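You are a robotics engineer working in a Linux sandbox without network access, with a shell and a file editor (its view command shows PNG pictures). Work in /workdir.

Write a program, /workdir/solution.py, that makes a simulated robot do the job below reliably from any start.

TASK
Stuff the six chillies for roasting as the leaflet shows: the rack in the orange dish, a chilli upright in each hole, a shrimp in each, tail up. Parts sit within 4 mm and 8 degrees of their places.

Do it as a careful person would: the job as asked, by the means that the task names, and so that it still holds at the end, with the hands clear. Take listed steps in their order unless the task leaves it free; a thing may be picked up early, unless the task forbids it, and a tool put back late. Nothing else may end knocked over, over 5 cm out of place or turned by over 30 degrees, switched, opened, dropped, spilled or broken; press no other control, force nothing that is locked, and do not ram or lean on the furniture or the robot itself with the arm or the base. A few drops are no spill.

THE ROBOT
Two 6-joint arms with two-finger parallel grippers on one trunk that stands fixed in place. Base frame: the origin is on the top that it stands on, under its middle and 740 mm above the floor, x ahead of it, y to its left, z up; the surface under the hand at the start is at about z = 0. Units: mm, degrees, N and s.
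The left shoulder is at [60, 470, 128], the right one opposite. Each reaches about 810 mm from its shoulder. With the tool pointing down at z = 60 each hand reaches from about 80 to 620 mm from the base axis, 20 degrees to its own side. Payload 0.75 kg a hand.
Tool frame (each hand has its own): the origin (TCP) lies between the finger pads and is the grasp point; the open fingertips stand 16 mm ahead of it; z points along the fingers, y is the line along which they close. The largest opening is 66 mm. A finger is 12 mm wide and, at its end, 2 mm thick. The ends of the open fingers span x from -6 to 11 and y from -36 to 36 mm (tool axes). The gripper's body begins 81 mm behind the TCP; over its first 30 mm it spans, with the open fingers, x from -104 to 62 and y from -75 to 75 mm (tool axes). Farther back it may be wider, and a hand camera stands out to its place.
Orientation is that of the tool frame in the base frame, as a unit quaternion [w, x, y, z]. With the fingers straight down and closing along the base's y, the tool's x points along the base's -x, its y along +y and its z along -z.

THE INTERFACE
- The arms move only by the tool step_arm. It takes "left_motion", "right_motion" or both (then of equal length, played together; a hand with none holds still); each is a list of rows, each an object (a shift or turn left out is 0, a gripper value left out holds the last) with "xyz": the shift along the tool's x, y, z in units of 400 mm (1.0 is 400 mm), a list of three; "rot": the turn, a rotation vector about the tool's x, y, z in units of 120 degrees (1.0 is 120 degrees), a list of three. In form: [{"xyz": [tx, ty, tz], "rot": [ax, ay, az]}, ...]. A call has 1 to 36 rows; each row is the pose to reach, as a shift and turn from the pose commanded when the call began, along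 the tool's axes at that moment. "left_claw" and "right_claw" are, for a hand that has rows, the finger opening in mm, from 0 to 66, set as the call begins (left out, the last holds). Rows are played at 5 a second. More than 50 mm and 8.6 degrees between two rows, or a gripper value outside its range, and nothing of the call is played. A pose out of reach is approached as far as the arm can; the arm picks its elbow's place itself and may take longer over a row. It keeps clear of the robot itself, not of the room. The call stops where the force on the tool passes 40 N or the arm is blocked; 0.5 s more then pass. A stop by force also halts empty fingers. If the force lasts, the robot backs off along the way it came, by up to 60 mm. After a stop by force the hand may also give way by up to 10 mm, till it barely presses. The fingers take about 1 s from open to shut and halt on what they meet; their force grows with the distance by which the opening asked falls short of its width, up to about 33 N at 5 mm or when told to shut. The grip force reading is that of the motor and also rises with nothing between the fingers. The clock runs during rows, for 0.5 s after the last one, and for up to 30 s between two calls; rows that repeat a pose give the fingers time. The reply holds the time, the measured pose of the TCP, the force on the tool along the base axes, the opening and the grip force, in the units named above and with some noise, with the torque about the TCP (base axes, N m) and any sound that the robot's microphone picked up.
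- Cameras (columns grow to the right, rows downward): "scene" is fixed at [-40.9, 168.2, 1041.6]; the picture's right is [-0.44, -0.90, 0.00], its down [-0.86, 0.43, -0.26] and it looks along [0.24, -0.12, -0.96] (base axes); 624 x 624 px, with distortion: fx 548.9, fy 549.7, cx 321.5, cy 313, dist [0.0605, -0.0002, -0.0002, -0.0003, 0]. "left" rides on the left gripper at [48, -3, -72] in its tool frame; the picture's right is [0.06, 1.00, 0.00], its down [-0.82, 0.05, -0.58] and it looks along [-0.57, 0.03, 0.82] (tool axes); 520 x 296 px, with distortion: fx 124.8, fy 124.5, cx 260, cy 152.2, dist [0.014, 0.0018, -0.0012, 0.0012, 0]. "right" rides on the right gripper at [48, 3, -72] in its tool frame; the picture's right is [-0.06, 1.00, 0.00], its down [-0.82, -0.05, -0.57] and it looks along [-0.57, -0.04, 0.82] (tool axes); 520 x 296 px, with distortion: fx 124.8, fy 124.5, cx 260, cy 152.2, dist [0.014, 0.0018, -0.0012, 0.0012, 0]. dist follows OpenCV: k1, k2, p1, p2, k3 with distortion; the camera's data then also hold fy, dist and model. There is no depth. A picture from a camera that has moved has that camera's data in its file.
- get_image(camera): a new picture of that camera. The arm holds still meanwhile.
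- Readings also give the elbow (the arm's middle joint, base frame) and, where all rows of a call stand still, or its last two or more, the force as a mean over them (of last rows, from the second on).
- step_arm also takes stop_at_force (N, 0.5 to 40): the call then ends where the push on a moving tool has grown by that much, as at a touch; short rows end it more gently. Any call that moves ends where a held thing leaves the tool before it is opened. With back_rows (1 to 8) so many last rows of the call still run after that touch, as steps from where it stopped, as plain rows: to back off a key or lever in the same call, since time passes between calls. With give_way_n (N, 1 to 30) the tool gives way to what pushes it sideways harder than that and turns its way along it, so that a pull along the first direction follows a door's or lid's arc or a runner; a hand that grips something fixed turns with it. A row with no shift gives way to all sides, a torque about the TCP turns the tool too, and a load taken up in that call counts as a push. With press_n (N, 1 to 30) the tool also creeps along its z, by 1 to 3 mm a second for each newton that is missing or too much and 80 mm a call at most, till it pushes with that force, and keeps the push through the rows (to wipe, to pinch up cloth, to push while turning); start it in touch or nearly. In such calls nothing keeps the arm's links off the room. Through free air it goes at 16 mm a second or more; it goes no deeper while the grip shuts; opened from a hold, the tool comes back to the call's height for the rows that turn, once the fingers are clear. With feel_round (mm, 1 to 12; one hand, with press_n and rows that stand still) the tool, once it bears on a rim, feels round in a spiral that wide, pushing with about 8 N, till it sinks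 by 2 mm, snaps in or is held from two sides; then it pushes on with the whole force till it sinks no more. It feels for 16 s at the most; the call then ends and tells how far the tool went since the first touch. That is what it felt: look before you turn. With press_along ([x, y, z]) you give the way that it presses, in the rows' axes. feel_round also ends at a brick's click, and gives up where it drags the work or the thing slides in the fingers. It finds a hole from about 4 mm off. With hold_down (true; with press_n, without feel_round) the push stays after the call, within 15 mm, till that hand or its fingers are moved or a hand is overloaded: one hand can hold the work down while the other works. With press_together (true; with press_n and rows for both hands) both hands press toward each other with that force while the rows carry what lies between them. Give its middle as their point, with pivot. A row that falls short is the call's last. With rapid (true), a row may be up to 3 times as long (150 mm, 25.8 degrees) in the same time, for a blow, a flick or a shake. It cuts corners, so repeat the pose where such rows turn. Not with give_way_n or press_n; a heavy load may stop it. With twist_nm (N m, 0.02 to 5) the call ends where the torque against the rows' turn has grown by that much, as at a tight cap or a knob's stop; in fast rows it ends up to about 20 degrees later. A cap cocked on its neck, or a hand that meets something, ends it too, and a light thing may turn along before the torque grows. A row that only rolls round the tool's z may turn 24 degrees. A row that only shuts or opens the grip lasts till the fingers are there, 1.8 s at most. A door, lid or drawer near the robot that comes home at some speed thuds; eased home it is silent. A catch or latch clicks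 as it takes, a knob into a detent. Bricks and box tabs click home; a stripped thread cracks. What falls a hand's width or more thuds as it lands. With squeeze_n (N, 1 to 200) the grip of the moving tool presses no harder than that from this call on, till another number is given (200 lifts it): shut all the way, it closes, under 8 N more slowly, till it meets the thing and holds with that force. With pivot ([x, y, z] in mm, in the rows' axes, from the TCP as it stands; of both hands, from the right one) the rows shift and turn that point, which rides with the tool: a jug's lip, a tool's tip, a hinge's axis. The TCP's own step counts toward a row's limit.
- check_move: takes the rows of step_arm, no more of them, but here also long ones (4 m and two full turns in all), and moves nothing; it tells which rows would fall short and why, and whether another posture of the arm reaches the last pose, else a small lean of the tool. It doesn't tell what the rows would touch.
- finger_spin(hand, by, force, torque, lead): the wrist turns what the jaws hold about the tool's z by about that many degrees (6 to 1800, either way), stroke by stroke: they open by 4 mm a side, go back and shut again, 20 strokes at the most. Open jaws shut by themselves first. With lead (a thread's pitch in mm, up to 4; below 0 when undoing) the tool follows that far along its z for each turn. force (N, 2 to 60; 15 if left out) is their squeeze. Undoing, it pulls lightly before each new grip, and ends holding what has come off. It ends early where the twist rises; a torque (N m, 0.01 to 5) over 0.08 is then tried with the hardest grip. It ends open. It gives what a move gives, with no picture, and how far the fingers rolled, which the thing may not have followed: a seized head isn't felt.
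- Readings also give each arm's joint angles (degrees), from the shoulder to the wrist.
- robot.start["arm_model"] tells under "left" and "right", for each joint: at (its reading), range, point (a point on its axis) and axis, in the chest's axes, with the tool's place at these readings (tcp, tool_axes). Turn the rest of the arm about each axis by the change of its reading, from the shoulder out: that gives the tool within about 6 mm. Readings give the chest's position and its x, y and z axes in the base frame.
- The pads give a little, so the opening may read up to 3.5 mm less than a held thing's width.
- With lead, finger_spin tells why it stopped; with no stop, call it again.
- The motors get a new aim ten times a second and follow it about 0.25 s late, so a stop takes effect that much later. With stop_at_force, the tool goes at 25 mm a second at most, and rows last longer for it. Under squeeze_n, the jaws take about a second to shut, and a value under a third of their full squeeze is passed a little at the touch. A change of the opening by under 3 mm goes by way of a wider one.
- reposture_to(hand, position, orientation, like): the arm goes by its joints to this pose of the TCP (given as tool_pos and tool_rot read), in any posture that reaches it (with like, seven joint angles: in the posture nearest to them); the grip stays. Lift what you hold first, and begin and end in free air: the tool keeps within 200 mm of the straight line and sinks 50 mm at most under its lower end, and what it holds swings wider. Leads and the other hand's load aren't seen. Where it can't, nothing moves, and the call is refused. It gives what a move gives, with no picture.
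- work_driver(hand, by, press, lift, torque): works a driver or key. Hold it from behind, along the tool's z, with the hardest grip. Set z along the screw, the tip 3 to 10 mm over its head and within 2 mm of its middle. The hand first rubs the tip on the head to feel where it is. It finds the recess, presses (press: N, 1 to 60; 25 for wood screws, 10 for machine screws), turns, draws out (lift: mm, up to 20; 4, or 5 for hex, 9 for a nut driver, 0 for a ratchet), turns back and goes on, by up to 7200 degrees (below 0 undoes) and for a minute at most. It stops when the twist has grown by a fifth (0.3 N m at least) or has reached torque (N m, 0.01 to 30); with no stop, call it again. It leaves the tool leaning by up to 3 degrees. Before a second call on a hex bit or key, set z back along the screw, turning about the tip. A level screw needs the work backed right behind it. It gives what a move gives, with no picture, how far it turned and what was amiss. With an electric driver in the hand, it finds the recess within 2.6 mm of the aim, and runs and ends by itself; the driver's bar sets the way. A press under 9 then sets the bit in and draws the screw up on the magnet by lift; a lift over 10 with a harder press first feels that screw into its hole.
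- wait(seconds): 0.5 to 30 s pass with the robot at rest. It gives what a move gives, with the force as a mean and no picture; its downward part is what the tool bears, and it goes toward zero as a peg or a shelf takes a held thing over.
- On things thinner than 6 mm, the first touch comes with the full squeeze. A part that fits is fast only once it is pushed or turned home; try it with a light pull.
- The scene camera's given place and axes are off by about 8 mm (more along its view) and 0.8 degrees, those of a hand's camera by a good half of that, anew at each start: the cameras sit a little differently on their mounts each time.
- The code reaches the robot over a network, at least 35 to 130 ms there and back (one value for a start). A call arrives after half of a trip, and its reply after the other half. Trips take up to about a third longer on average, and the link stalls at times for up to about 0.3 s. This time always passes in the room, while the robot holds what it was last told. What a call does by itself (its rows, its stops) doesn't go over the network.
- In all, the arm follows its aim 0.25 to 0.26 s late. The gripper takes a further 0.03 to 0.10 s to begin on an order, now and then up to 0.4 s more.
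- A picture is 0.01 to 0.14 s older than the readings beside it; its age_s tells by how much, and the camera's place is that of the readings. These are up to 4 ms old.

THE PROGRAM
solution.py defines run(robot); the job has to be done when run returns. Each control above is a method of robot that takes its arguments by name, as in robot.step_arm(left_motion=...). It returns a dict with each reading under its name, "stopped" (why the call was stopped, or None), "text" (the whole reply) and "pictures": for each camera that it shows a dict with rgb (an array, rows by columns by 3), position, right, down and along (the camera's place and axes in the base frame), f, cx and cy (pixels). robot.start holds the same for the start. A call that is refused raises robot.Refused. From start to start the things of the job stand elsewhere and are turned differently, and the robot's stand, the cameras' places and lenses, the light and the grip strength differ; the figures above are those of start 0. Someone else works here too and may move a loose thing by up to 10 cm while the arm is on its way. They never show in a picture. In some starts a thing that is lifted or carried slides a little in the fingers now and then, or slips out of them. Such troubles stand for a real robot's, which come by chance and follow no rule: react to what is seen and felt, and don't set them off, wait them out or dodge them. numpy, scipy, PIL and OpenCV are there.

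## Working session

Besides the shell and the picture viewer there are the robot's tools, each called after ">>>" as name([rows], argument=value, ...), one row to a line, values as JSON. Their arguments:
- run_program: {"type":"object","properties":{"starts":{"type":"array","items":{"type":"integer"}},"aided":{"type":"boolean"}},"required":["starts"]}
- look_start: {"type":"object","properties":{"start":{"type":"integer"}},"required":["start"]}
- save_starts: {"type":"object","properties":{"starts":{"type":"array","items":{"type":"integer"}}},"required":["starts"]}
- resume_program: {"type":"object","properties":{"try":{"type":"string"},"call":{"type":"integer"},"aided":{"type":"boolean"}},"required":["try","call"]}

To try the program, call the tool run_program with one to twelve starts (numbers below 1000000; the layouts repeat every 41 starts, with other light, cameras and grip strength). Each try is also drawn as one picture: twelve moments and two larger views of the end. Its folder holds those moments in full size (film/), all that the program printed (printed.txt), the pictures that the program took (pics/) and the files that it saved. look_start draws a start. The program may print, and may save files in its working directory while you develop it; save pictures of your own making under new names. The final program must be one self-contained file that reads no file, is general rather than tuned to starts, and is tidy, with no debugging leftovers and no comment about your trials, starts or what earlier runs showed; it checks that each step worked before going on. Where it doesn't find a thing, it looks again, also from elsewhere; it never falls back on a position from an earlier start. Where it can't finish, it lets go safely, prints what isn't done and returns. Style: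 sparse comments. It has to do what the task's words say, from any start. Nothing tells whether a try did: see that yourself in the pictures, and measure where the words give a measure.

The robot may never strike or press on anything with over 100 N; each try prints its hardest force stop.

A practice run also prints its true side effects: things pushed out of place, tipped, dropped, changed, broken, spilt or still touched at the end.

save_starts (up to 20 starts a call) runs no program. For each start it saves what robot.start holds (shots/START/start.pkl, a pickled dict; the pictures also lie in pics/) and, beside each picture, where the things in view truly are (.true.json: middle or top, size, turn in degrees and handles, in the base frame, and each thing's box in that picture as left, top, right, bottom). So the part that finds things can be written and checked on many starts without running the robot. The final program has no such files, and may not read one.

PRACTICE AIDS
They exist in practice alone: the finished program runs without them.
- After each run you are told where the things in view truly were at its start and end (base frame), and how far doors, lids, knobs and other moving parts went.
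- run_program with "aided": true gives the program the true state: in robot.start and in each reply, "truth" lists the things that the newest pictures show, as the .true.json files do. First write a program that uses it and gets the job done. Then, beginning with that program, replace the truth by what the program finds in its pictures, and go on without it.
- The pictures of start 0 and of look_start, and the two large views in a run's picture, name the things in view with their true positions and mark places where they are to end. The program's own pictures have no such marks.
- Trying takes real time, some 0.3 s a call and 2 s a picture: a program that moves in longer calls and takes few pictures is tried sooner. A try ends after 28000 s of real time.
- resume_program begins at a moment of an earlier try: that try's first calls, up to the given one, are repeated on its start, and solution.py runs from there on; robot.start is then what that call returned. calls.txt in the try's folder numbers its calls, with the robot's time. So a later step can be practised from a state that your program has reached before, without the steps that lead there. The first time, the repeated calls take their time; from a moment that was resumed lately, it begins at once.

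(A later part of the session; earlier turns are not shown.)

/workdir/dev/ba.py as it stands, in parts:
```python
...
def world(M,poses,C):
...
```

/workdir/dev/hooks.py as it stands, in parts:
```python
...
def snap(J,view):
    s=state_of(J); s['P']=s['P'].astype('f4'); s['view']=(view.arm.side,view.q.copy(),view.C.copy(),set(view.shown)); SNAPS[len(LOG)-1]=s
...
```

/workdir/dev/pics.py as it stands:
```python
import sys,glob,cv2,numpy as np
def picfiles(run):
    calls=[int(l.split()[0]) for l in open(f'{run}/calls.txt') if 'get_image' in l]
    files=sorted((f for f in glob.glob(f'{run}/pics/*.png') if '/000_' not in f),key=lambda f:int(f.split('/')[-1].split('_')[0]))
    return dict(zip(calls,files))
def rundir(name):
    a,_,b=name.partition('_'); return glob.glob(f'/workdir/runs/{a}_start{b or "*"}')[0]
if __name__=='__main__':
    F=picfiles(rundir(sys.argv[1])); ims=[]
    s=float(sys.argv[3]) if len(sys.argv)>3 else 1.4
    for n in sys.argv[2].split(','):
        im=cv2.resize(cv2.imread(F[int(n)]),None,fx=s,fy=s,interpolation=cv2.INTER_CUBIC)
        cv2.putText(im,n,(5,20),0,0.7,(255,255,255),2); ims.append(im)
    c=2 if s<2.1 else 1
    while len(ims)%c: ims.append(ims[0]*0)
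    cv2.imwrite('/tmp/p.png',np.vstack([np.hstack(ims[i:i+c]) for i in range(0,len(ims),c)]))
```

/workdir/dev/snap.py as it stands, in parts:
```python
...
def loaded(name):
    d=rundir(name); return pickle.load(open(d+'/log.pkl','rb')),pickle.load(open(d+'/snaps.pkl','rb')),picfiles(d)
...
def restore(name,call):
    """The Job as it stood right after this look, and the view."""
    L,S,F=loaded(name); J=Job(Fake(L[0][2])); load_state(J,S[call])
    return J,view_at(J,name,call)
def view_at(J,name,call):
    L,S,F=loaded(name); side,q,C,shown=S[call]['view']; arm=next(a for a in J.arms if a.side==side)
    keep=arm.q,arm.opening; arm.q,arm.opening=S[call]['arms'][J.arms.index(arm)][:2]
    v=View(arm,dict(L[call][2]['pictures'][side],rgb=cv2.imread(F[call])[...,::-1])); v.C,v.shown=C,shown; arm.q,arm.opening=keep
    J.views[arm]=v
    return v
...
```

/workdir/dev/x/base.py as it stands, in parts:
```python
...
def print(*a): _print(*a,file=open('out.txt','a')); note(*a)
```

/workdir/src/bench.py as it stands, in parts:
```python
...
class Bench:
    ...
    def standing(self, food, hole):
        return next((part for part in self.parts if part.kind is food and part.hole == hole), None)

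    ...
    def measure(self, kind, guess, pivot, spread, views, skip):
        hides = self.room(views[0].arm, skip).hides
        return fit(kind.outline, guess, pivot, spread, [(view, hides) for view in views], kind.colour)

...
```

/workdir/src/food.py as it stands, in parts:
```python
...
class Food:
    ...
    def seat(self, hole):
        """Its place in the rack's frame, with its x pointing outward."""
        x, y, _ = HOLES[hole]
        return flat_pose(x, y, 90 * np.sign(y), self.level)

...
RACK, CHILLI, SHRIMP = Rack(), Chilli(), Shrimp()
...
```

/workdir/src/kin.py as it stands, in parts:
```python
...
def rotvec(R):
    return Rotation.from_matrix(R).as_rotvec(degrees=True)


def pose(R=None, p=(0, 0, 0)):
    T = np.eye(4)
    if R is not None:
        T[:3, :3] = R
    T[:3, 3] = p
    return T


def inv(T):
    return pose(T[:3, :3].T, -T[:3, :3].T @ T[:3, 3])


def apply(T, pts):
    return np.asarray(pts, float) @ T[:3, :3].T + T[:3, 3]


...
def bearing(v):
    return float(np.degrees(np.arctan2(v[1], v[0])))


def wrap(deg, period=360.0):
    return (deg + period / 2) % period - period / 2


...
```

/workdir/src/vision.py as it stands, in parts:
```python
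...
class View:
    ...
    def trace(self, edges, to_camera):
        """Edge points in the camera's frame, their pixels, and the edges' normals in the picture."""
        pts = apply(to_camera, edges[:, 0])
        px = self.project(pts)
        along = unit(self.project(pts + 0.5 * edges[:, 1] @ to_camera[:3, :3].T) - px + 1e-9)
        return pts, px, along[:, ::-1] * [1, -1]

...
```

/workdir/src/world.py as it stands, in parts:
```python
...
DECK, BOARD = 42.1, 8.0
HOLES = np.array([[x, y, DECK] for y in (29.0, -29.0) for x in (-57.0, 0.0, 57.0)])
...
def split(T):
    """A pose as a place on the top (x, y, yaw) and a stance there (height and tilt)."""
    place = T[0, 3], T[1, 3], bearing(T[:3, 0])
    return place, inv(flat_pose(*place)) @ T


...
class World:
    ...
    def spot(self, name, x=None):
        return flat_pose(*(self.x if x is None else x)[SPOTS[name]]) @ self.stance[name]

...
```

>>> run_program(starts=[3,47,52,2,7,9], aided=true)

```text
start 3: the program ran to its end; ended at 867 s after 317 calls; force stops 0; side effects: none; picture: runs/024_start3/film.png
truly, at the start (base frame, mm): roasting dish middle [273.0, 72.0, 13.0], turned -105.0 degrees; chilli rack middle [442.0, 82.0, 35.0], turned -89.0 degrees; hollow chilli middle [184.0, 462.0, 21.0], turned -152.0 degrees; whole shrimp middle [268.0, -183.0, 16.0], turned -170.0 degrees; hollow chilli middle [174.0, 347.0, 21.0], turned -166.0 degrees; whole shrimp middle [271.0, -298.0, 16.0], turned 176.0 degrees; hollow chilli middle [258.0, 455.0, 21.0], turned -169.0 degrees; whole shrimp middle [342.0, -181.0, 16.0], turned 173.0 degrees; hollow chilli middle [247.0, 340.0, 21.0], turned -155.0 degrees; whole shrimp middle [345.0, -297.0, 16.0], turned -173.0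 degrees; hollow chilli middle [332.0, 449.0, 21.0], turned -153.0 degrees; whole shrimp middle [416.0, -179.0, 16.0], turned -171.0 degrees; hollow chilli middle [321.0, 333.0, 21.0], turned -164.0 degrees; whole shrimp middle [419.0, -295.0, 16.0], turned 178.0 degrees; chilli board middle [253.0, 398.0, 4.0], turned -95.0 degrees; shrimp board middle [343.0, -239.0, 4.0], turned -88.0 degrees
truly, at the end (base frame, mm): roasting dish middle [273.0, 72.0, 13.0], turned -105.0 degrees; chilli rack middle [275.0, 69.0, 39.0], turned -105.0 degrees; hollow chilli middle [184.0, 462.0, 21.0], turned -152.0 degrees; whole shrimp middle [268.0, -182.0, 16.0], turned -170.0 degrees; hollow chilli middle [289.0, 6.0, 40.0], turned -112.0 degrees; whole shrimp middle [312.0, -2.0, 67.0], turned -14.0 degrees; hollow chilli middle [258.0, 456.0, 21.0], turned -169.0 degrees; whole shrimp middle [342.0, -180.0, 16.0], turned 173.0 degrees; hollow chilli middle [247.0, 340.0, 21.0], turned -155.0 degrees; whole shrimp middle [346.0, -296.0, 16.0], turned -173.0 degrees; hollow chilli middle [332.0, 449.0, 21.0], turned -153.0 degrees; whole shrimp middle [416.0, -178.0, 16.0], turned -171.0 degrees; hollow chilli middle [321.0, 333.0, 21.0], turned -164.0 degrees; whole shrimp middle [420.0, -294.0, 16.0], turned 178.0 degrees; shrimp board middle [344.0, -238.0, 4.0], turned -88.0 degrees; chilli leaflet middle [620.0, 110.0, 133.0], turned -92.0 degrees

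start 47: the program ran to its end; ended at 885 s after 317 calls; force stops 0; side effects: none; picture: runs/024_start47/film.png
truly, at the start (base frame, mm): roasting dish middle [266.0, 116.0, 13.0], turned -91.0 degrees; chilli rack middle [429.0, 90.0, 35.0], turned -78.0 degrees; hollow chilli middle [259.0, 504.0, 21.0], turned -159.0 degrees; whole shrimp middle [212.0, -125.0, 16.0], turned 165.0 degrees; hollow chilli middle [235.0, 391.0, 21.0], turned -173.0 degrees; whole shrimp middle [166.0, -231.0, 16.0], turned 151.0 degrees; hollow chilli middle [332.0, 489.0, 21.0], turned -176.0 degrees; whole shrimp middle [280.0, -154.0, 16.0], turned 148.0 degrees; hollow chilli middle [307.0, 375.0, 21.0], turned -162.0 degrees; whole shrimp middle [234.0, -260.0, 16.0], turned 162.0 degrees; hollow chilli middle [404.0, 473.0, 21.0], turned -160.0 degrees; whole shrimp middle [348.0, -183.0, 16.0], turned 164.0 degrees; hollow chilli middle [380.0, 360.0, 21.0], turned -171.0 degrees; whole shrimp middle [302.0, -290.0, 16.0], turned 153.0 degrees; shrimp board middle [257.0, -207.0, 4.0], turned -113.0 degrees; chilli leaflet middle [634.0, 68.0, 133.0], turned -90.0 degrees
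truly, at the end (base frame, mm): roasting dish middle [266.0, 116.0, 13.0], turned -91.0 degrees; chilli rack middle [267.0, 114.0, 39.0], turned -91.0 degrees; hollow chilli middle [259.0, 504.0, 21.0], turned -159.0 degrees; whole shrimp middle [212.0, -125.0, 16.0], turned 165.0 degrees; hollow chilli middle [235.0, 391.0, 21.0], turned -173.0 degrees; whole shrimp middle [166.0, -231.0, 16.0], turned 151.0 degrees; hollow chilli middle [332.0, 489.0, 21.0], turned -176.0 degrees; whole shrimp middle [280.0, -154.0, 16.0], turned 148.0 degrees; hollow chilli middle [295.0, 57.0, 40.0], turned -20.0 degrees; whole shrimp middle [234.0, -260.0, 16.0], turned 162.0 degrees; hollow chilli middle [404.0, 473.0, 21.0], turned -160.0 degrees; whole shrimp middle [320.0, 58.0, 67.0], turned 0.0 degrees; hollow chilli middle [380.0, 360.0, 21.0], turned -171.0 degrees; whole shrimp middle [302.0, -290.0, 16.0], turned 153.0 degrees; shrimp board middle [257.0, -207.0, 4.0], turned -113.0 degrees; chilli leaflet middle [634.0, 68.0, 133.0], turned -90.0 degrees

start 52: the program ran to its end; ended at 826 s after 297 calls; force stops 0; side effects: none; picture: runs/024_start52/film.png
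truly, at the start (base frame, mm): roasting dish middle [247.0, 16.0, 13.0], turned -94.0 degrees; chilli rack middle [411.0, -13.0, 35.0], turned -100.0 degrees; hollow chilli middle [257.0, 344.0, 21.0], turned -138.0 degrees; whole shrimp middle [209.0, -256.0, 16.0], turned -174.0 degrees; hollow chilli middle [275.0, 229.0, 21.0], turned -152.0 degrees; whole shrimp middle [206.0, -372.0, 16.0], turned 172.0 degrees; hollow chilli middle [330.0, 355.0, 21.0], turned -155.0 degrees; whole shrimp middle [283.0, -258.0, 16.0], turned 169.0 degrees; hollow chilli middle [348.0, 241.0, 21.0], turned -141.0 degrees; whole shrimp middle [280.0, -374.0, 16.0], turned -177.0 degrees; hollow chilli middle [403.0, 367.0, 21.0], turned -139.0 degrees; whole shrimp middle [357.0, -260.0, 16.0], turned -175.0 degrees; hollow chilli middle [421.0, 252.0, 21.0], turned -150.0 degrees; whole shrimp middle [354.0, -376.0, 16.0], turned 174.0 degrees; chilli board middle [339.0, 298.0, 4.0], turned -81.0 degrees; shrimp board middle [281.0, -316.0, 4.0], turned -92.0 degrees
truly, at the end (base frame, mm): roasting dish middle [247.0, 16.0, 13.0], turned -94.0 degrees; chilli rack middle [249.0, 16.0, 39.0], turned -92.0 degrees; hollow chilli middle [257.0, 344.0, 21.0], turned -138.0 degrees; whole shrimp middle [301.0, -44.0, 67.0], turned -2.0 degrees; hollow chilli middle [275.0, 229.0, 21.0], turned -152.0 degrees; whole shrimp middle [206.0, -372.0, 16.0], turned 172.0 degrees; hollow chilli middle [277.0, -42.0, 40.0], turned -55.0 degrees; whole shrimp middle [283.0, -258.0, 16.0], turned 169.0 degrees; hollow chilli middle [348.0, 241.0, 21.0], turned -141.0 degrees; whole shrimp middle [280.0, -374.0, 16.0], turned -177.0 degrees; hollow chilli middle [403.0, 367.0,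 21.0], turned -139.0 degrees; whole shrimp middle [357.0, -260.0, 16.0], turned -175.0 degrees; hollow chilli middle [421.0, 252.0, 21.0], turned -150.0 degrees; whole shrimp middle [354.0, -376.0, 16.0], turned 174.0 degrees; chilli board middle [339.0, 298.0, 4.0], turned -81.0 degrees; shrimp board middle [281.0, -316.0, 4.0], turned -92.0 degrees

start 2: the program ran to its end; ended at 909 s after 338 calls; force stops 0; side effects: none; picture: runs/024_start2/film.png
truly, at the start (base frame, mm): roasting dish middle [250.0, 39.0, 13.0], turned -91.0 degrees; chilli rack middle [418.0, 41.0, 35.0], turned -99.0 degrees; hollow chilli middle [261.0, 420.0, 21.0], turned -168.0 degrees; whole shrimp middle [180.0, -265.0, 16.0], turned -160.0 degrees; hollow chilli middle [221.0, 311.0, 21.0], turned 178.0 degrees; whole shrimp middle [205.0, -379.0, 16.0], turned -174.0 degrees; hollow chilli middle [330.0, 394.0, 21.0], turned 175.0 degrees; whole shrimp middle [252.0, -250.0, 16.0], turned -177.0 degrees; hollow chilli middle [290.0, 286.0, 21.0], turned -171.0 degrees; whole shrimp middle [277.0, -363.0, 16.0], turned -163.0 degrees; hollow chilli middle [400.0, 369.0, 21.0], turned -169.0 degrees; whole shrimp middle [325.0, -234.0, 16.0], turned -161.0 degrees; hollow chilli middle [359.0, 260.0, 21.0], turned -180.0 degrees; whole shrimp middle [349.0, -347.0, 16.0], turned -172.0 degrees; chilli board middle [310.0, 340.0, 4.0], turned -110.0 degrees; shrimp board middle [265.0, -306.0, 4.0], turned -78.0 degrees
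truly, at the end (base frame, mm): roasting dish middle [250.0, 39.0, 13.0], turned -91.0 degrees; chilli rack middle [252.0, 36.0, 39.0], turned -91.0 degrees; hollow chilli middle [280.0, -21.0, 40.0], turned -35.0 degrees; whole shrimp middle [304.0, -20.0, 67.0], turned 1.0 degrees; hollow chilli middle [221.0, 311.0, 21.0], turned 178.0 degrees; whole shrimp middle [208.0, -377.0, 16.0], turned -174.0 degrees; hollow chilli middle [330.0, 394.0, 21.0], turned 175.0 degrees; whole shrimp middle [256.0, -248.0, 16.0], turned -177.0 degrees; hollow chilli middle [290.0, 286.0, 21.0], turned -171.0 degrees; whole shrimp middle [280.0, -362.0, 16.0], turned -163.0 degrees; hollow chilli middle [400.0, 369.0, 21.0], turned -169.0 degrees; whole shrimp middle [328.0, -233.0, 16.0], turned -161.0 degrees; hollow chilli middle [359.0, 260.0, 21.0], turned -180.0 degrees; whole shrimp middle [352.0, -347.0, 16.0], turned -172.0 degrees; shrimp board middle [268.0, -305.0, 4.0], turned -78.0 degrees; chilli leaflet middle [617.0, -7.0, 133.0], turned -91.0 degrees

start 7: the program ran to its end; ended at 851 s after 300 calls; force stops 0; side effects: none; picture: runs/024_start7/film.png
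truly, at the start (base frame, mm): roasting dish middle [302.0, -41.0, 13.0], turned 91.0 degrees; chilli rack middle [450.0, -40.0, 35.0], turned -88.0 degrees; hollow chilli middle [278.0, 335.0, 21.0], turned -143.0 degrees; whole shrimp middle [284.0, -273.0, 16.0], turned 175.0 degrees; hollow chilli middle [288.0, 219.0, 21.0], turned -157.0 degrees; whole shrimp middle [258.0, -386.0, 16.0], turned 161.0 degrees; hollow chilli middle [352.0, 341.0, 21.0], turned -160.0 degrees; whole shrimp middle [356.0, -289.0, 16.0], turned 158.0 degrees; hollow chilli middle [361.0, 225.0, 21.0], turned -146.0 degrees; whole shrimp middle [331.0, -402.0, 16.0], turned 172.0 degrees; hollow chilli middle [426.0, 347.0, 21.0], turned -144.0 degrees; whole shrimp middle [429.0, -306.0, 16.0], turned 174.0 degrees; hollow chilli middle [435.0, 231.0, 21.0], turned -155.0 degrees; whole shrimp middle [403.0, -419.0, 16.0], turned 163.0 degrees; shrimp board middle [344.0, -346.0, 4.0], turned -103.0 degrees; chilli board middle [357.0, 283.0, 4.0], turned -85.0 degrees
truly, at the end (base frame, mm): roasting dish middle [302.0, -41.0, 13.0], turned 91.0 degrees; chilli rack middle [304.0, -40.0, 39.0], turned -89.0 degrees; hollow chilli middle [278.0, 335.0, 21.0], turned -143.0 degrees; whole shrimp middle [284.0, -273.0, 16.0], turned 175.0 degrees; hollow chilli middle [288.0, 219.0, 21.0], turned -157.0 degrees; whole shrimp middle [359.0, -95.0, 66.0], turned 0.0 degrees; hollow chilli middle [335.0, -96.0, 40.0], turned -36.0 degrees; whole shrimp middle [356.0, -289.0, 16.0], turned 158.0 degrees; hollow chilli middle [361.0, 225.0, 21.0], turned -146.0 degrees; whole shrimp middle [331.0, -402.0, 16.0], turned 172.0 degrees; hollow chilli middle [426.0, 347.0, 21.0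], turned -144.0 degrees; whole shrimp middle [429.0, -306.0, 16.0], turned 174.0 degrees; hollow chilli middle [435.0, 231.0, 21.0], turned -155.0 degrees; whole shrimp middle [403.0, -419.0, 16.0], turned 163.0 degrees; shrimp board middle [344.0, -346.0, 4.0], turned -103.0 degrees; chilli board middle [357.0, 283.0, 4.0], turned -85.0 degrees

start 9: the program ran to its end; ended at 840 s after 318 calls; force stops 0; side effects: none; picture: runs/024_start9/film.png
truly, at the start (base frame, mm): roasting dish middle [211.0, -23.0, 13.0], turned -95.0 degrees; chilli rack middle [394.0, -25.0, 35.0], turned 91.0 degrees; hollow chilli middle [210.0, 354.0, 21.0], turned -159.0 degrees; whole shrimp middle [243.0, -268.0, 16.0], turned 179.0 degrees; hollow chilli middle [187.0, 240.0, 21.0], turned -173.0 degrees; whole shrimp middle [225.0, -383.0, 16.0], turned 165.0 degrees; hollow chilli middle [283.0, 339.0, 21.0], turned -176.0 degrees; whole shrimp middle [316.0, -280.0, 16.0], turned 162.0 degrees; hollow chilli middle [260.0, 226.0, 21.0], turned -162.0 degrees; whole shrimp middle [298.0, -394.0, 16.0], turned 176.0 degrees; hollow chilli middle [355.0, 325.0, 21.0], turned -160.0 degrees; whole shrimp middle [389.0, -292.0, 16.0], turned 178.0 degrees; hollow chilli middle [332.0, 211.0, 21.0], turned -171.0 degrees; whole shrimp middle [371.0, -406.0, 16.0], turned 167.0 degrees; chilli board middle [271.0, 283.0, 4.0], turned -101.0 degrees; shrimp board middle [307.0, -337.0, 4.0], turned -99.0 degrees
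truly, at the end (base frame, mm): roasting dish middle [211.0, -23.0, 13.0], turned -95.0 degrees; chilli rack middle [212.0, -24.0, 39.0], turned 86.0 degrees; hollow chilli middle [210.0, 354.0, 21.0], turned -159.0 degrees; whole shrimp middle [261.0, -88.0, 66.0], turned -5.0 degrees; hollow chilli middle [187.0, 240.0, 21.0], turned -173.0 degrees; whole shrimp middle [224.0, -383.0, 16.0], turned 165.0 degrees; hollow chilli middle [237.0, -83.0, 40.0], turned -131.0 degrees; whole shrimp middle [316.0, -280.0, 16.0], turned 162.0 degrees; hollow chilli middle [260.0, 226.0, 21.0], turned -162.0 degrees; whole shrimp middle [298.0, -394.0, 16.0], turned 176.0 degrees; hollow chilli middle [355.0, 325.0, 21.0], turned -160.0 degrees; whole shrimp middle [389.0, -291.0, 16.0], turned 178.0 degrees; hollow chilli middle [332.0, 211.0, 21.0], turned -171.0 degrees; whole shrimp middle [371.0, -406.0, 16.0], turned 167.0 degrees; chilli board middle [271.0, 283.0, 4.0], turned -101.0 degrees; shrimp board middle [307.0, -337.0, 4.0], turned -99.0 degrees
```

```bash
cd /workdir; for s in 3 52 7; do echo == $s; cat runs/024_start$s/out.txt | cut -c1-150; done;  grep -h misfit runs/024_*/trace.txt | cut -c1-120
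```

```text
== 3
first  C t1 z40 | S t14 spin-3 out-2.9 sd-4.6 z74
L0 dx0 lean0 h1
  straightened  C t1 z40 | S t14 spin-4 out-2.4 sd-2.7 z74 est [-1.4 -0.4 -0. ]
  above(seen False [0. 0. 0.]): C t0 z40 | S t3 spin-1 out1.8 sd1.4 z76
  down miss [-0.1 -0.1  0.6] F[ 1.9 -3.   1.1]: C t1 z40 | S t4 spin-1 out1.5 sd0.4 z71
  open: C t1 z40 | S t7 spin-2 out4.9 sd1.6 z68
370s   after: C t1 z40 | S t7 spin-2 out4.9 sd1.6 z68 est C[-0.1  3.  -0. ] S[ 0.8  7.3 -2. ]
LNone dx3 lean0 h1
  above(seen False [0. 0. 0.]): C t1 z40 | S t3 spin0 out5.6 sd0.3 z75
  down miss [-0.2  0.3  0.2] F[ 0.5 -0.8  1.8]: C t1 z40 | S t3 spin-1 out4.7 sd0.6 z69
  open: C t1 z40 | S t4 spin-1 out4.7 sd0.6 z69
461s   after: C t1 z40 | S t4 spin-1 out4.7 sd0.6 z69 est C[ 0.1  3.7 -0. ] S[-0.   5.7 -1. ]
LNone dx0 lean-4 h0
  above(seen True [-0.9 -2.3  0.3]): C t0 z40 | S t1 spin0 out-0.4 sd0.9 z76
  down miss [-0.2 -0.2  3.3] F[ 1.7 -3.   0.7]: C t0 z40 | S t1 spin0 out-0.4 sd0.9 z73
  open: C t2 z40 | S t12 spin0 out5.4 sd-0.6 z66
552s   after: C t2 z40 | S t12 spin0 out5.4 sd-0.6 z66 est C[ 0.5  4.2 -0.1] S[-0.6  9.9 -0.3]
LNone dx0 lean0 h-5
  above(seen False [0. 0. 0.]): C t0 z40 | S t6 spin0 out2.7 sd1.1 z75
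  down miss [ 1.4 -1.5  4.2] F[ 2.7 -2.  11.7]: C t2 z40 | S t7 spin0 out4.0 sd1.8 z67
  open: C t2 z40 | S t11 spin0 out5.9 sd1.3 z67
652s   after: C t2 z40 | S t11 spin0 out5.9 sd1.3 z67 est C[ 2.6  4.8 -0.1] S[2.4 9.8 0.6]
L0 dx4 lean2 h-3
  straightened  C t1 z40 | S t10 spin-1 out4.7 sd0.6 z67 est [ 1.5  3.5 -0. ]
  above(seen False [0. 0. 0.]): C t4 z40 | S t6 spin-1 out6.9 sd1.0 z73
  down miss [ 0.8 -0.6  2.5] F[ 1.8 -3.  11.3]: C t5 z40 | S t8 spin-1 out6.9 sd1.0 z67
  open: C t5 z40 | S t8 spin-1 out6.1 sd2.3 z67
771s   after: C t5 z40 | S t8 spin-1 out6.1 sd2.3 z67 est C[ 3.4  7.5 -0. ] S[ 2.   9.1 -1.1]
LNone dx2 lean0 h-12
  above(seen False [0. 0. 0.]): C t5 z40 | S t7 spin0 out4.9 sd1.6 z73
  down miss [ 2.1 -1.6 10.7] F[ 1.1  0.4 15.3]: C t6 z40 | S t10 spin1 out7.4 sd3.0 z66
  open: C t6 z40 | S t11 spin1 out7.1 sd2.0 z66
867s   after: C t6 z40 | S t11 spin1 out7.1 sd2.0 z67 est C[ 4.6  7.8 -0.1] S[ 4.6 11.4  0.5]
calls 318 t 867.1
== 52
first  C t0 z40 | S t11 spin0 out3.8 sd-5.6 z70
L0 dx0 lean0 h1
  straightened  C t1 z40 | S t9 spin2 out4.9 sd-3.6 z69 est [-2.3  2.7  0. ]
  above(seen True [-1.2 -1.   0.2]): C t0 z40 | S t3 spin0 out1.0 sd-1.4 z75
  down miss [-0.3 -0.2  0. ] F[ 0.6 -0.3  0.5]: C t0 z40 | S t3 spin0 out0.0 sd-0.4 z71
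  open: C t2 z40 | S t12 spin0 out6.1 sd1.3 z67
344s   after: C t2 z40 | S t12 spin0 out6.1 sd1.3 z67 est C[-0.3  3.9 -0.1] S[ 0.7 10.6 -0.3]
LNone dx3 lean0 h1
  above(seen True [-0.1  0.2  0.3]): C t0 z40 | S t6 spin0 out4.1 sd0.4 z74
  down miss [1.6 0.2 2. ] F[ 0.3 -0.1  0.7]: C t2 z40 | S t5 spin0 out6.0 sd-0.7 z71
  open: C t2 z40 | S t7 spin1 out6.0 sd-0.7 z68
436s   after: C t2 z40 | S t7 spin1 out6.0 sd-0.7 z68 est C[-1.9  4.3 -0. ] S[-1.3  9.3  1.1]
LNone dx0 lean-4 h0
  above(seen True [ 0.4 -1.9 -0.6]): C t0 z40 | S t1 spin0 out-1.0 sd-1.3 z77
  down miss [-0.8 -0.2 -0.5] F[1.4 1.3 2.6]: C t1 z40 | S t1 spin0 out-2.0 sd-1.3 z70
  open: C t6 z40 | S t16 spin-2 out7.2 sd2.2 z65
526s   after: C t6 z40 | S t16 spin-2 out7.2 sd2.2 z65 est C[-0.3  7.4 -0.1] S[ 0.6 13.8 -2.8]
LNone dx0 lean0 h-5
  above(seen True [-0.2  1.   0.3]): C t4 z40 | S t8 spin0 out4.1 sd0.4 z74
  down miss [-0.1 -0.   3.7] F[-0.2 -1.3  5.6]: C t5 z40 | S t8 spin0 out3.0 sd-0.5 z67
  open: C t6 z40 | S t16 spin1 out7.1 sd1.2 z65
619s   after: C t6 z40 | S t16 spin1 out7.1 sd1.2 z65 est C[ 0.   7.8 -0.2] S[ 1.6 14.7  0.2]
L0 dx4 lean2 h-3
  straightened  C t1 z40 | S t11 spin2 out5.1 sd1.4 z67 est [-1.   2.9  0. ]
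  above(seen True [-0.4 -0.5 -0. ]): C t0 z40 | S t6 spin0 out7.0 sd-0.7 z74
  down miss [ 0.5 -0.5  2.3] F[ 1.2 -0.3  9. ]: C t2 z40 | S t6 spin0 out6.0 sd-0.7 z68
  open: C t1 z40 | S t6 spin0 out7.1 sd0.2 z68
736s   after: C t1 z40 | S t6 spin0 out7.1 sd0.2 z68 est C[-1.6  4.3  0. ] S[-0.9  9.2  1. ]
LNone dx2 lean0 h-12
  above(seen True [ 0.1 -1.7 -0.6]): C t0 z40 | S t4 spin-1 out4.0 sd-0.6 z75
  down miss [ 3.8  2.3 10.6] F[ 1.3  0.4 15.8]: C t3 z40 | S t7 spin-2 out3.9 sd-2.7 z68
  open: C t5 z40 | S t12 spin1 out6.1 sd1.2 z66
826s   after: C t5 z40 | S t11 spin0 out7.1 sd1.1 z67 est C[ 2.7  8.2 -0.2] S[ 2.  10.6  0.7]
calls 298 t 826.3
== 7
first  C t2 z40 | S t15 spin-2 out1.1 sd-5.2 z71
L0 dx0 lean0 h1
  straightened  C t1 z40 | S t10 spin-2 out4.1 sd-4.1 z70 est [-2.2  2.7 -0. ]
  above(seen True [-0.7 -0.1 -0.5]): C t0 z40 | S t4 spin-1 out0.0 sd-1.2 z76
  down miss [-0.8 -0.7 -1.1] F[0.6 0.7 0.9]: C t0 z40 | S t4 spin-1 out0.0 sd-0.2 z69
  open: C t4 z40 | S t13 spin0 out6.0 sd0.9 z66
360s   after: C t4 z40 | S t13 spin0 out6.0 sd0.9 z66 est C[-0.6  5.7 -0.1] S[-0.2 11.4 -0.9]
LNone dx3 lean0 h1
  above(seen True [-0.9  1.1  1. ]): C t4 z40 | S t7 spin0 out6.0 sd-0.1 z75
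  down miss [ 0.5 -0.8 -0.2] F[0.7 0.8 1.5]: C t4 z40 | S t6 spin0 out6.0 sd-0.1 z69
  open: C t4 z40 | S t8 spin0 out6.0 sd0.9 z67
452s   after: C t4 z40 | S t8 spin0 out6.0 sd0.9 z67 est C[ 0.5  6.4 -0.2] S[0.7 9.9 0.6]
LNone dx0 lean-4 h0
  above(seen False [0. 0. 0.]): C t4 z40 | S t1 spin-1 out1.0 sd-0.2 z75
  down miss [0.1 0.3 2. ] F[2.4 2.1 0.1]: C t4 z40 | S t1 spin-1 out2.0 sd0.9 z71
  open: C t5 z40 | S t12 spin-1 out7.0 sd1.0 z66
545s   after: C t5 z40 | S t12 spin-1 out7.0 sd1.0 z66 est C[ 0.2  6.4 -0.1] S[ 1.2 11.8 -2. ]
LNone dx0 lean0 h-5
  above(seen True [ 0.4  0.  -0.1]): C t5 z40 | S t7 spin1 out2.0 sd0.9 z74
  down miss [1.3 0.3 4.4] F[ 1.7  2.2 11.3]: C t4 z40 | S t10 spin1 out3.0 sd-0.1 z66
  open: C t4 z40 | S t15 spin0 out6.0 sd-0.1 z65
640s   after: C t4 z40 | S t15 spin0 out6.0 sd-0.1 z65 est C[-0.8  6.8 -0.1] S[-0.2 13.1 -0.6]
L0 dx4 lean2 h-3
  straightened  C t0 z40 | S t11 spin2 out4.0 sd-1.1 z67 est [-1.2  2.1 -0. ]
  above(seen True [-0.3  0.1  0.3]): C t0 z40 | S t5 spin0 out6.0 sd-1.1 z76
  down miss [ 0.7 -0.1  1.9] F[0.7 0.6 7.8]: C t4 z40 | S t6 spin0 out5.0 sd-1.1 z68
  open: C t4 z40 | S t7 spin0 out6.0 sd-1.1 z68
755s   after: C t4 z40 | S t7 spin0 out6.0 sd-1.1 z68 est C[-1.6  6.2 -0. ] S[-0.6  9.1  1.1]
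LNone dx2 lean0 h-12
  above(seen True [ 0.4 -1.2 -0.5]): C t5 z40 | S t6 spin0 out4.0 sd-1.1 z74
  down miss [ 3.8  0.3 11.3] F[ 1.9  0.5 16.8]: C t5 z40 | S t11 spin-1 out7.0 sd-1.0 z66
  open: C t5 z40 | S t12 spin-1 out7.0 sd-1.0 z66
851s   after: C t4 z40 | S t12 spin-1 out7.0 sd-1.0 z66 est C[-2.8  6.5  0. ] S[-2.2 12.5 -0.3]
calls 301 t 850.7
  95   174s  misfit 1.26 [ 0.2 -1.2 -0.3] true [ 0. -2.] n26,q0.96,1mm,0d
  93   167s  misfit 2.01 [ 1.6 -1.2  0.2] true [ 1. -2.] n26,q0.85,2mm,0d
  87   163s  misfit 1.73 [-0.9 -1.5  0.2] true [ 0. -2.] n26,q0.77,2mm,0d
  77   136s  misfit 1.75 [0.4 1.7 0.5] true [0. 1.] n26,q1.00,2mm,0d
  75   143s  misfit 1.69 [ 1.3  1.1 -0.3] true [1. 1.] n26,q0.92,2mm,0d
  85   145s  misfit 0.35 [0.1 0.2 0.3] true [0. 0.] n26,q0.92,0mm,0d
```

```bash
cd /workdir; cat > dev/stand_data.py <<'E'
exec(open('/workdir/dev/snap.py').read())
def cases(names):
    for name in names:
        tr=open(rundir(name)+'/trace.txt').read().split('\n'); S=loaded(name)[1]; begin=None
        for l in tr:
            w=l.split()
            if len(w)>3 and w[2]=='inspect': begin,hole=int(w[0]),int(w[3])
            if len(w)>2 and w[2]=='fits' and begin is not None:
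                calls=[k for k in sorted(S) if begin<k<=int(w[0]) and 'rack' in S[k]['view'][3]]
                if len(calls)<2: continue
                J,_=restore(name,calls[-1]); views=[view_at(J,name,k) for k in calls]
                r=[t for k in calls for t in S[k]['truth'] if t['name']=='chilli rack'][-1]; a=np.radians(r['yaw']); X=np.array([np.cos(a),np.sin(a)]); X*=np.sign(-X[1]); Y=np.array([-X[1],X[0]])
                s=1 if hole<3 else -1; H=np.array(r['centre'][:2])+HOLES[hole][0]*X+HOLES[hole][1]*Y; tc=ts=None
                for t in [t for k in calls for t in S[k]['truth']]:
                    c=np.array(t['centre']); yaw=np.radians(t['yaw'])
                    if t['name'][0]=='h' and np.linalg.norm(c[:2]-H)<12: tc=dict(tilt=t['tilt'],z=c[2])
                    if t['name'][0]=='w' and c[2]>50 and np.linalg.norm(c[:2]-20*np.array([np.cos(yaw),np.sin(yaw)])-H)<20:
                        ts=dict(tilt=t['tilt'],spin=wrap(t['yaw']-bearing(s*Y)),out=(c[:2]-H)@Y*s-18,sd=-s*(c[:2]-H)@X,z=c[2])
                yield name,calls,J,views,hole,tc,ts
E
cat > /tmp/a.py <<'E'
exec(open('/workdir/dev/stand_data.py').read())
np.set_printoptions(precision=1)
for name,calls,J,views,hole,tc,ts in cases([f'024_{s}' for s in (3,47,52,2,7,9)]):
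    if tc is None or tc['tilt']>1: continue
    p=J.standing(CHILLI,hole); seat=J.world.spot('rack')@CHILLI.seat(hole); o=[]
    for spread in ([3,3,.01,.6,.6,1.2],[4,4,.01,.7,.7,.1],[4,4,.01,.1,.1,.1]):
        f=J.measure(CHILLI,seat,seat@pose(None,[0,0,DECK]),spread,views,[p]); L=inv(seat)@f.T
        o.append(f'{rotvec(L[:3,:3])[:2]} {apply(L,[0,0,42])-[0,0,42]} m{apply(L,[0,0,72])[:2]} q{f.quality:.2f}')
    print(name,calls[-1],views[0].arm.side[0],'S' if ts else '-',tc['tilt'],' | '.join(o))
E
export OMP_NUM_THREADS=1; python3 /tmp/a.py
```

```text
024_3 114 l - 0 [-0.1  0.9] [-0.1  0.3 -0. ] m[0.4 0.3] q0.80 | [-0.1  1.1] [-0.1  0.3 -0. ] m[0.5 0.3] q0.81 | [-0.6  0.9] [-0.  0. -0.] m[0.5 0.3] q0.79
024_3 136 r S 1 [-3.3  1.4] [-0.1  0.2  0.4] m[0.6 1.9] q0.70 | [-3.7  1.6] [-0.1  0.1  0. ] m[0.7 2. ] q0.70 | [-3.8  1.4] [-0. -0.  0.] m[0.7 2. ] q0.69
024_3 150 r S 1 [-1.4 -0.4] [-0.  -0.1  0.3] m[-0.2  0.7] q0.80 | [-1.6 -0.3] [ 0.  -0.1  0. ] m[-0.1  0.8] q0.84 | [-1.4 -0.3] [ 0. -0.  0.] m[-0.1  0.7] q0.84
024_3 179 l S 1 [0.2 3.1] [ 0.2  0.1 -0.1] m[1.8 0. ] q0.72 | [0.4 3.1] [ 0.2  0.2 -0. ] m[1.8 0. ] q0.70 | [-0.1  3.3] [-0.  0. -0.] m[1.7 0. ] q0.69
024_3 201 l S 1 [0.  3.5] [0.3 0.1 0.1] m[2.1 0. ] q0.71 | [0.2 3.7] [0.3 0.1 0. ] m[ 2.2 -0. ] q0.68 | [-0.   4.1] [-0.  0.  0.] m[2.2 0. ] q0.66
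024_3 266 l S 1 [1.5 3.5] [ 0.4 -0.3 -0. ] m[ 2.2 -1. ] q0.68 | [1.5 3.6] [ 0.3 -0.3  0. ] m[ 2.2 -1. ] q0.68 | [2.  4.3] [ 0. -0. -0.] m[ 2.2 -1.1] q0.67
024_47 137 r S 0 [-2.6  1. ] [-0.1  0.3 -0. ] m[0.5 1.6] q0.84 | [-2.6  1.1] [-0.1  0.3 -0. ] m[0.5 1.6] q0.84 | [-3.1  1. ] [-0. -0.  0.] m[0.5 1.6] q0.82
024_47 180 l S 1 [1.1 3.4] [ 0.3  0.3 -0.2] m[ 2.  -0.3] q0.74 | [1.3 3.2] [ 0.3  0.5 -0. ] m[ 2.  -0.2] q0.74 | [0.5 3.9] [ 0.  0. -0.] m[ 2.  -0.2] q0.75
024_52 99 l - 1 [0.1 1.3] [0.4 0.4 0.3] m[1.  0.3] q0.90 | [0.4 1.4] [0.5 0.4 0. ] m[1.2 0.2] q0.92 | [-0.5  2.3] [0. 0. 0.] m[1.2 0.2] q0.92
024_52 123 r S 0 [-1.6  2.3] [0.1 0.  0.2] m[1.3 0.8] q0.85 | [-1.8  2.4] [ 0.1 -0.   0. ] m[1.3 0.9] q0.87 | [-1.8  2.6] [-0. -0.  0.] m[1.3 0.9] q0.87
024_52 140 r S 1 [-2.2  2.7] [0.3 0.1 0.6] m[1.7 1.2] q0.87 | [-2.8  2.7] [ 0.2 -0.   0. ] m[1.6 1.5] q0.84 | [-2.8  3.1] [-0. -0.  0.] m[1.6 1.5] q0.84
024_52 252 r S 1 [-0.9  2.9] [ 0.2 -0.   0.5] m[1.7 0.4] q0.91 | [-1.2  3. ] [0.2 0.  0. ] m[1.7 0.6] q0.89 | [-1.2  3.3] [-0. -0.  0.] m[1.7 0.6] q0.89
024_52 275 r S 1 [-1.4  4.1] [ 0.3 -0.   0.6] m[2.5 0.7] q0.89 | [-2.   4.3] [ 0.2 -0.   0. ] m[2.4 1. ] q0.85 | [-2.   4.6] [-0. -0.  0.] m[2.4 1. ] q0.85
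024_2 118 l - 0 [-0.8  1.4] [0.3 0.5 0.4] m[1.1 0.9] q0.90 | [-0.4  1.5] [0.4 0.7 0. ] m[1.2 0.9] q0.88 | [-1.6  2.4] [0. 0. 0.] m[1.2 0.9] q0.84
024_2 146 r S 0 [-1.8  2.2] [0.3 0.1 0. ] m[1.4 1. ] q0.70 | [-1.9  2.3] [ 0.2 -0.   0. ] m[1.4 1. ] q0.70 | [-2.   2.7] [ 0. -0.  0.] m[1.4 1. ] q0.69
024_2 160 r S 1 [-2.2  3. ] [0.4 0.  0.3] m[1.9 1.2] q0.69 | [-2.5  3. ] [ 0.4 -0.1  0. ] m[2.  1.2] q0.71 | [-2.4  3.7] [ 0. -0.  0.] m[1.9 1.2] q0.71
024_7 101 l - 0 [1.4 1.3] [ 0.1 -0.   0.1] m[ 0.8 -0.8] q0.84 | [1.5 1.3] [ 0.1 -0.   0. ] m[ 0.8 -0.8] q0.84 | [1.5 1.6] [0. 0. 0.] m[ 0.8 -0.8] q0.82
024_7 141 r S 1 [-2.1  2.8] [0.1 0.2 0.3] m[1.6 1.3] q0.82 | [-2.3  3. ] [0.1 0.2 0. ] m[1.6 1.4] q0.82 | [-2.7  3.1] [-0. -0.  0.] m[1.6 1.4] q0.82
024_7 255 r S 0 [-1.2  2. ] [0.1 0.  0.2] m[1.1 0.6] q0.89 | [-1.4  2.2] [ 0. -0.  0.] m[1.2 0.7] q0.88 | [-1.3  2.3] [-0. -0.  0.] m[1.2 0.7] q0.88
024_9 107 l - 0 [ 1.7 -1.1] [-0.3 -0.2  0.3] m[-0.9 -1.1] q0.90 | [ 1.8 -1.1] [-0.3 -0.3  0. ] m[-0.9 -1.2] q0.88 | [ 2.3 -1.7] [-0. -0.  0.] m[-0.9 -1.2] q0.87
024_9 149 r S 1 [-1.8  2.8] [0.3 0.2 0.3] m[1.7 1.1] q0.76 | [-2.   3.1] [0.3 0.1 0. ] m[1.9 1.1] q0.74 | [-2.2  3.5] [-0. -0.  0.] m[1.8 1.1] q0.75
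```

```bash
cd /workdir; wc -l src/*.py; ls dev dev/x runs | head -100; cat dev/build.sh
```

```text
  184 src/arm.py
  310 src/bench.py
  122 src/food.py
  522 src/job.py
  154 src/kin.py
  140 src/plan.py
   79 src/room.py
  126 src/shapes.py
  233 src/vision.py
  238 src/world.py
 2108 total
dev:
005_start0.pkl
005_start3.pkl
005_start38.pkl
005_start9.pkl
aid.py
ba.py
ba2.py
ba2_state.pkl
brief.py
build.sh
cal.pkl
e1.py
e10.py
e11.py
e12.py
e2.py
e3.py
e4.py
e5.py
e6.py
e7.py
e8.py
e9.py
errG.pkl
errfit.py
errmodel.py
explore_base.py
feas.py
finger.pkl
fingerfit.py
fric.py
held.py
held2.py
hist.py
hooks.py
layouts.py
leaf.pkl
lib.py
lib2.py
mock.py
mont.py
pics.py
replay.py
snap.py
stand_data.py
steps.py
sub.py
t.py
t1.py
t2.py
t3.py
t4.py
t5.py
t6.py
t7.py
u1.py
u2.py
u3.py
u4.py
u5.py
u6.py
u7.py
u8.py
v0.py
v1.py
v2.py
v3.py
v4.py
x

dev/x:
base.py
e1.py
mk.py

runs:
003_start12
004_start12
005_start0
005_start3
005_start38
005_start9
006_start0
006_start3
007_start0
008_start38
009_start38
010_start38
011_start38
012_start38
013_start38
014_start1
014_start14
014_start15
014_start18
014_start22
014_start29
014_start30
014_start31
#!/bin/bash
cd /workdir; (cd src; cat kin.py arm.py room.py vision.py shapes.py world.py food.py plan.py bench.py job.py) > solution.py; [ $# -gt 0 ] && cat "$@" >> solution.py; python3 -m py_compile solution.py
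```

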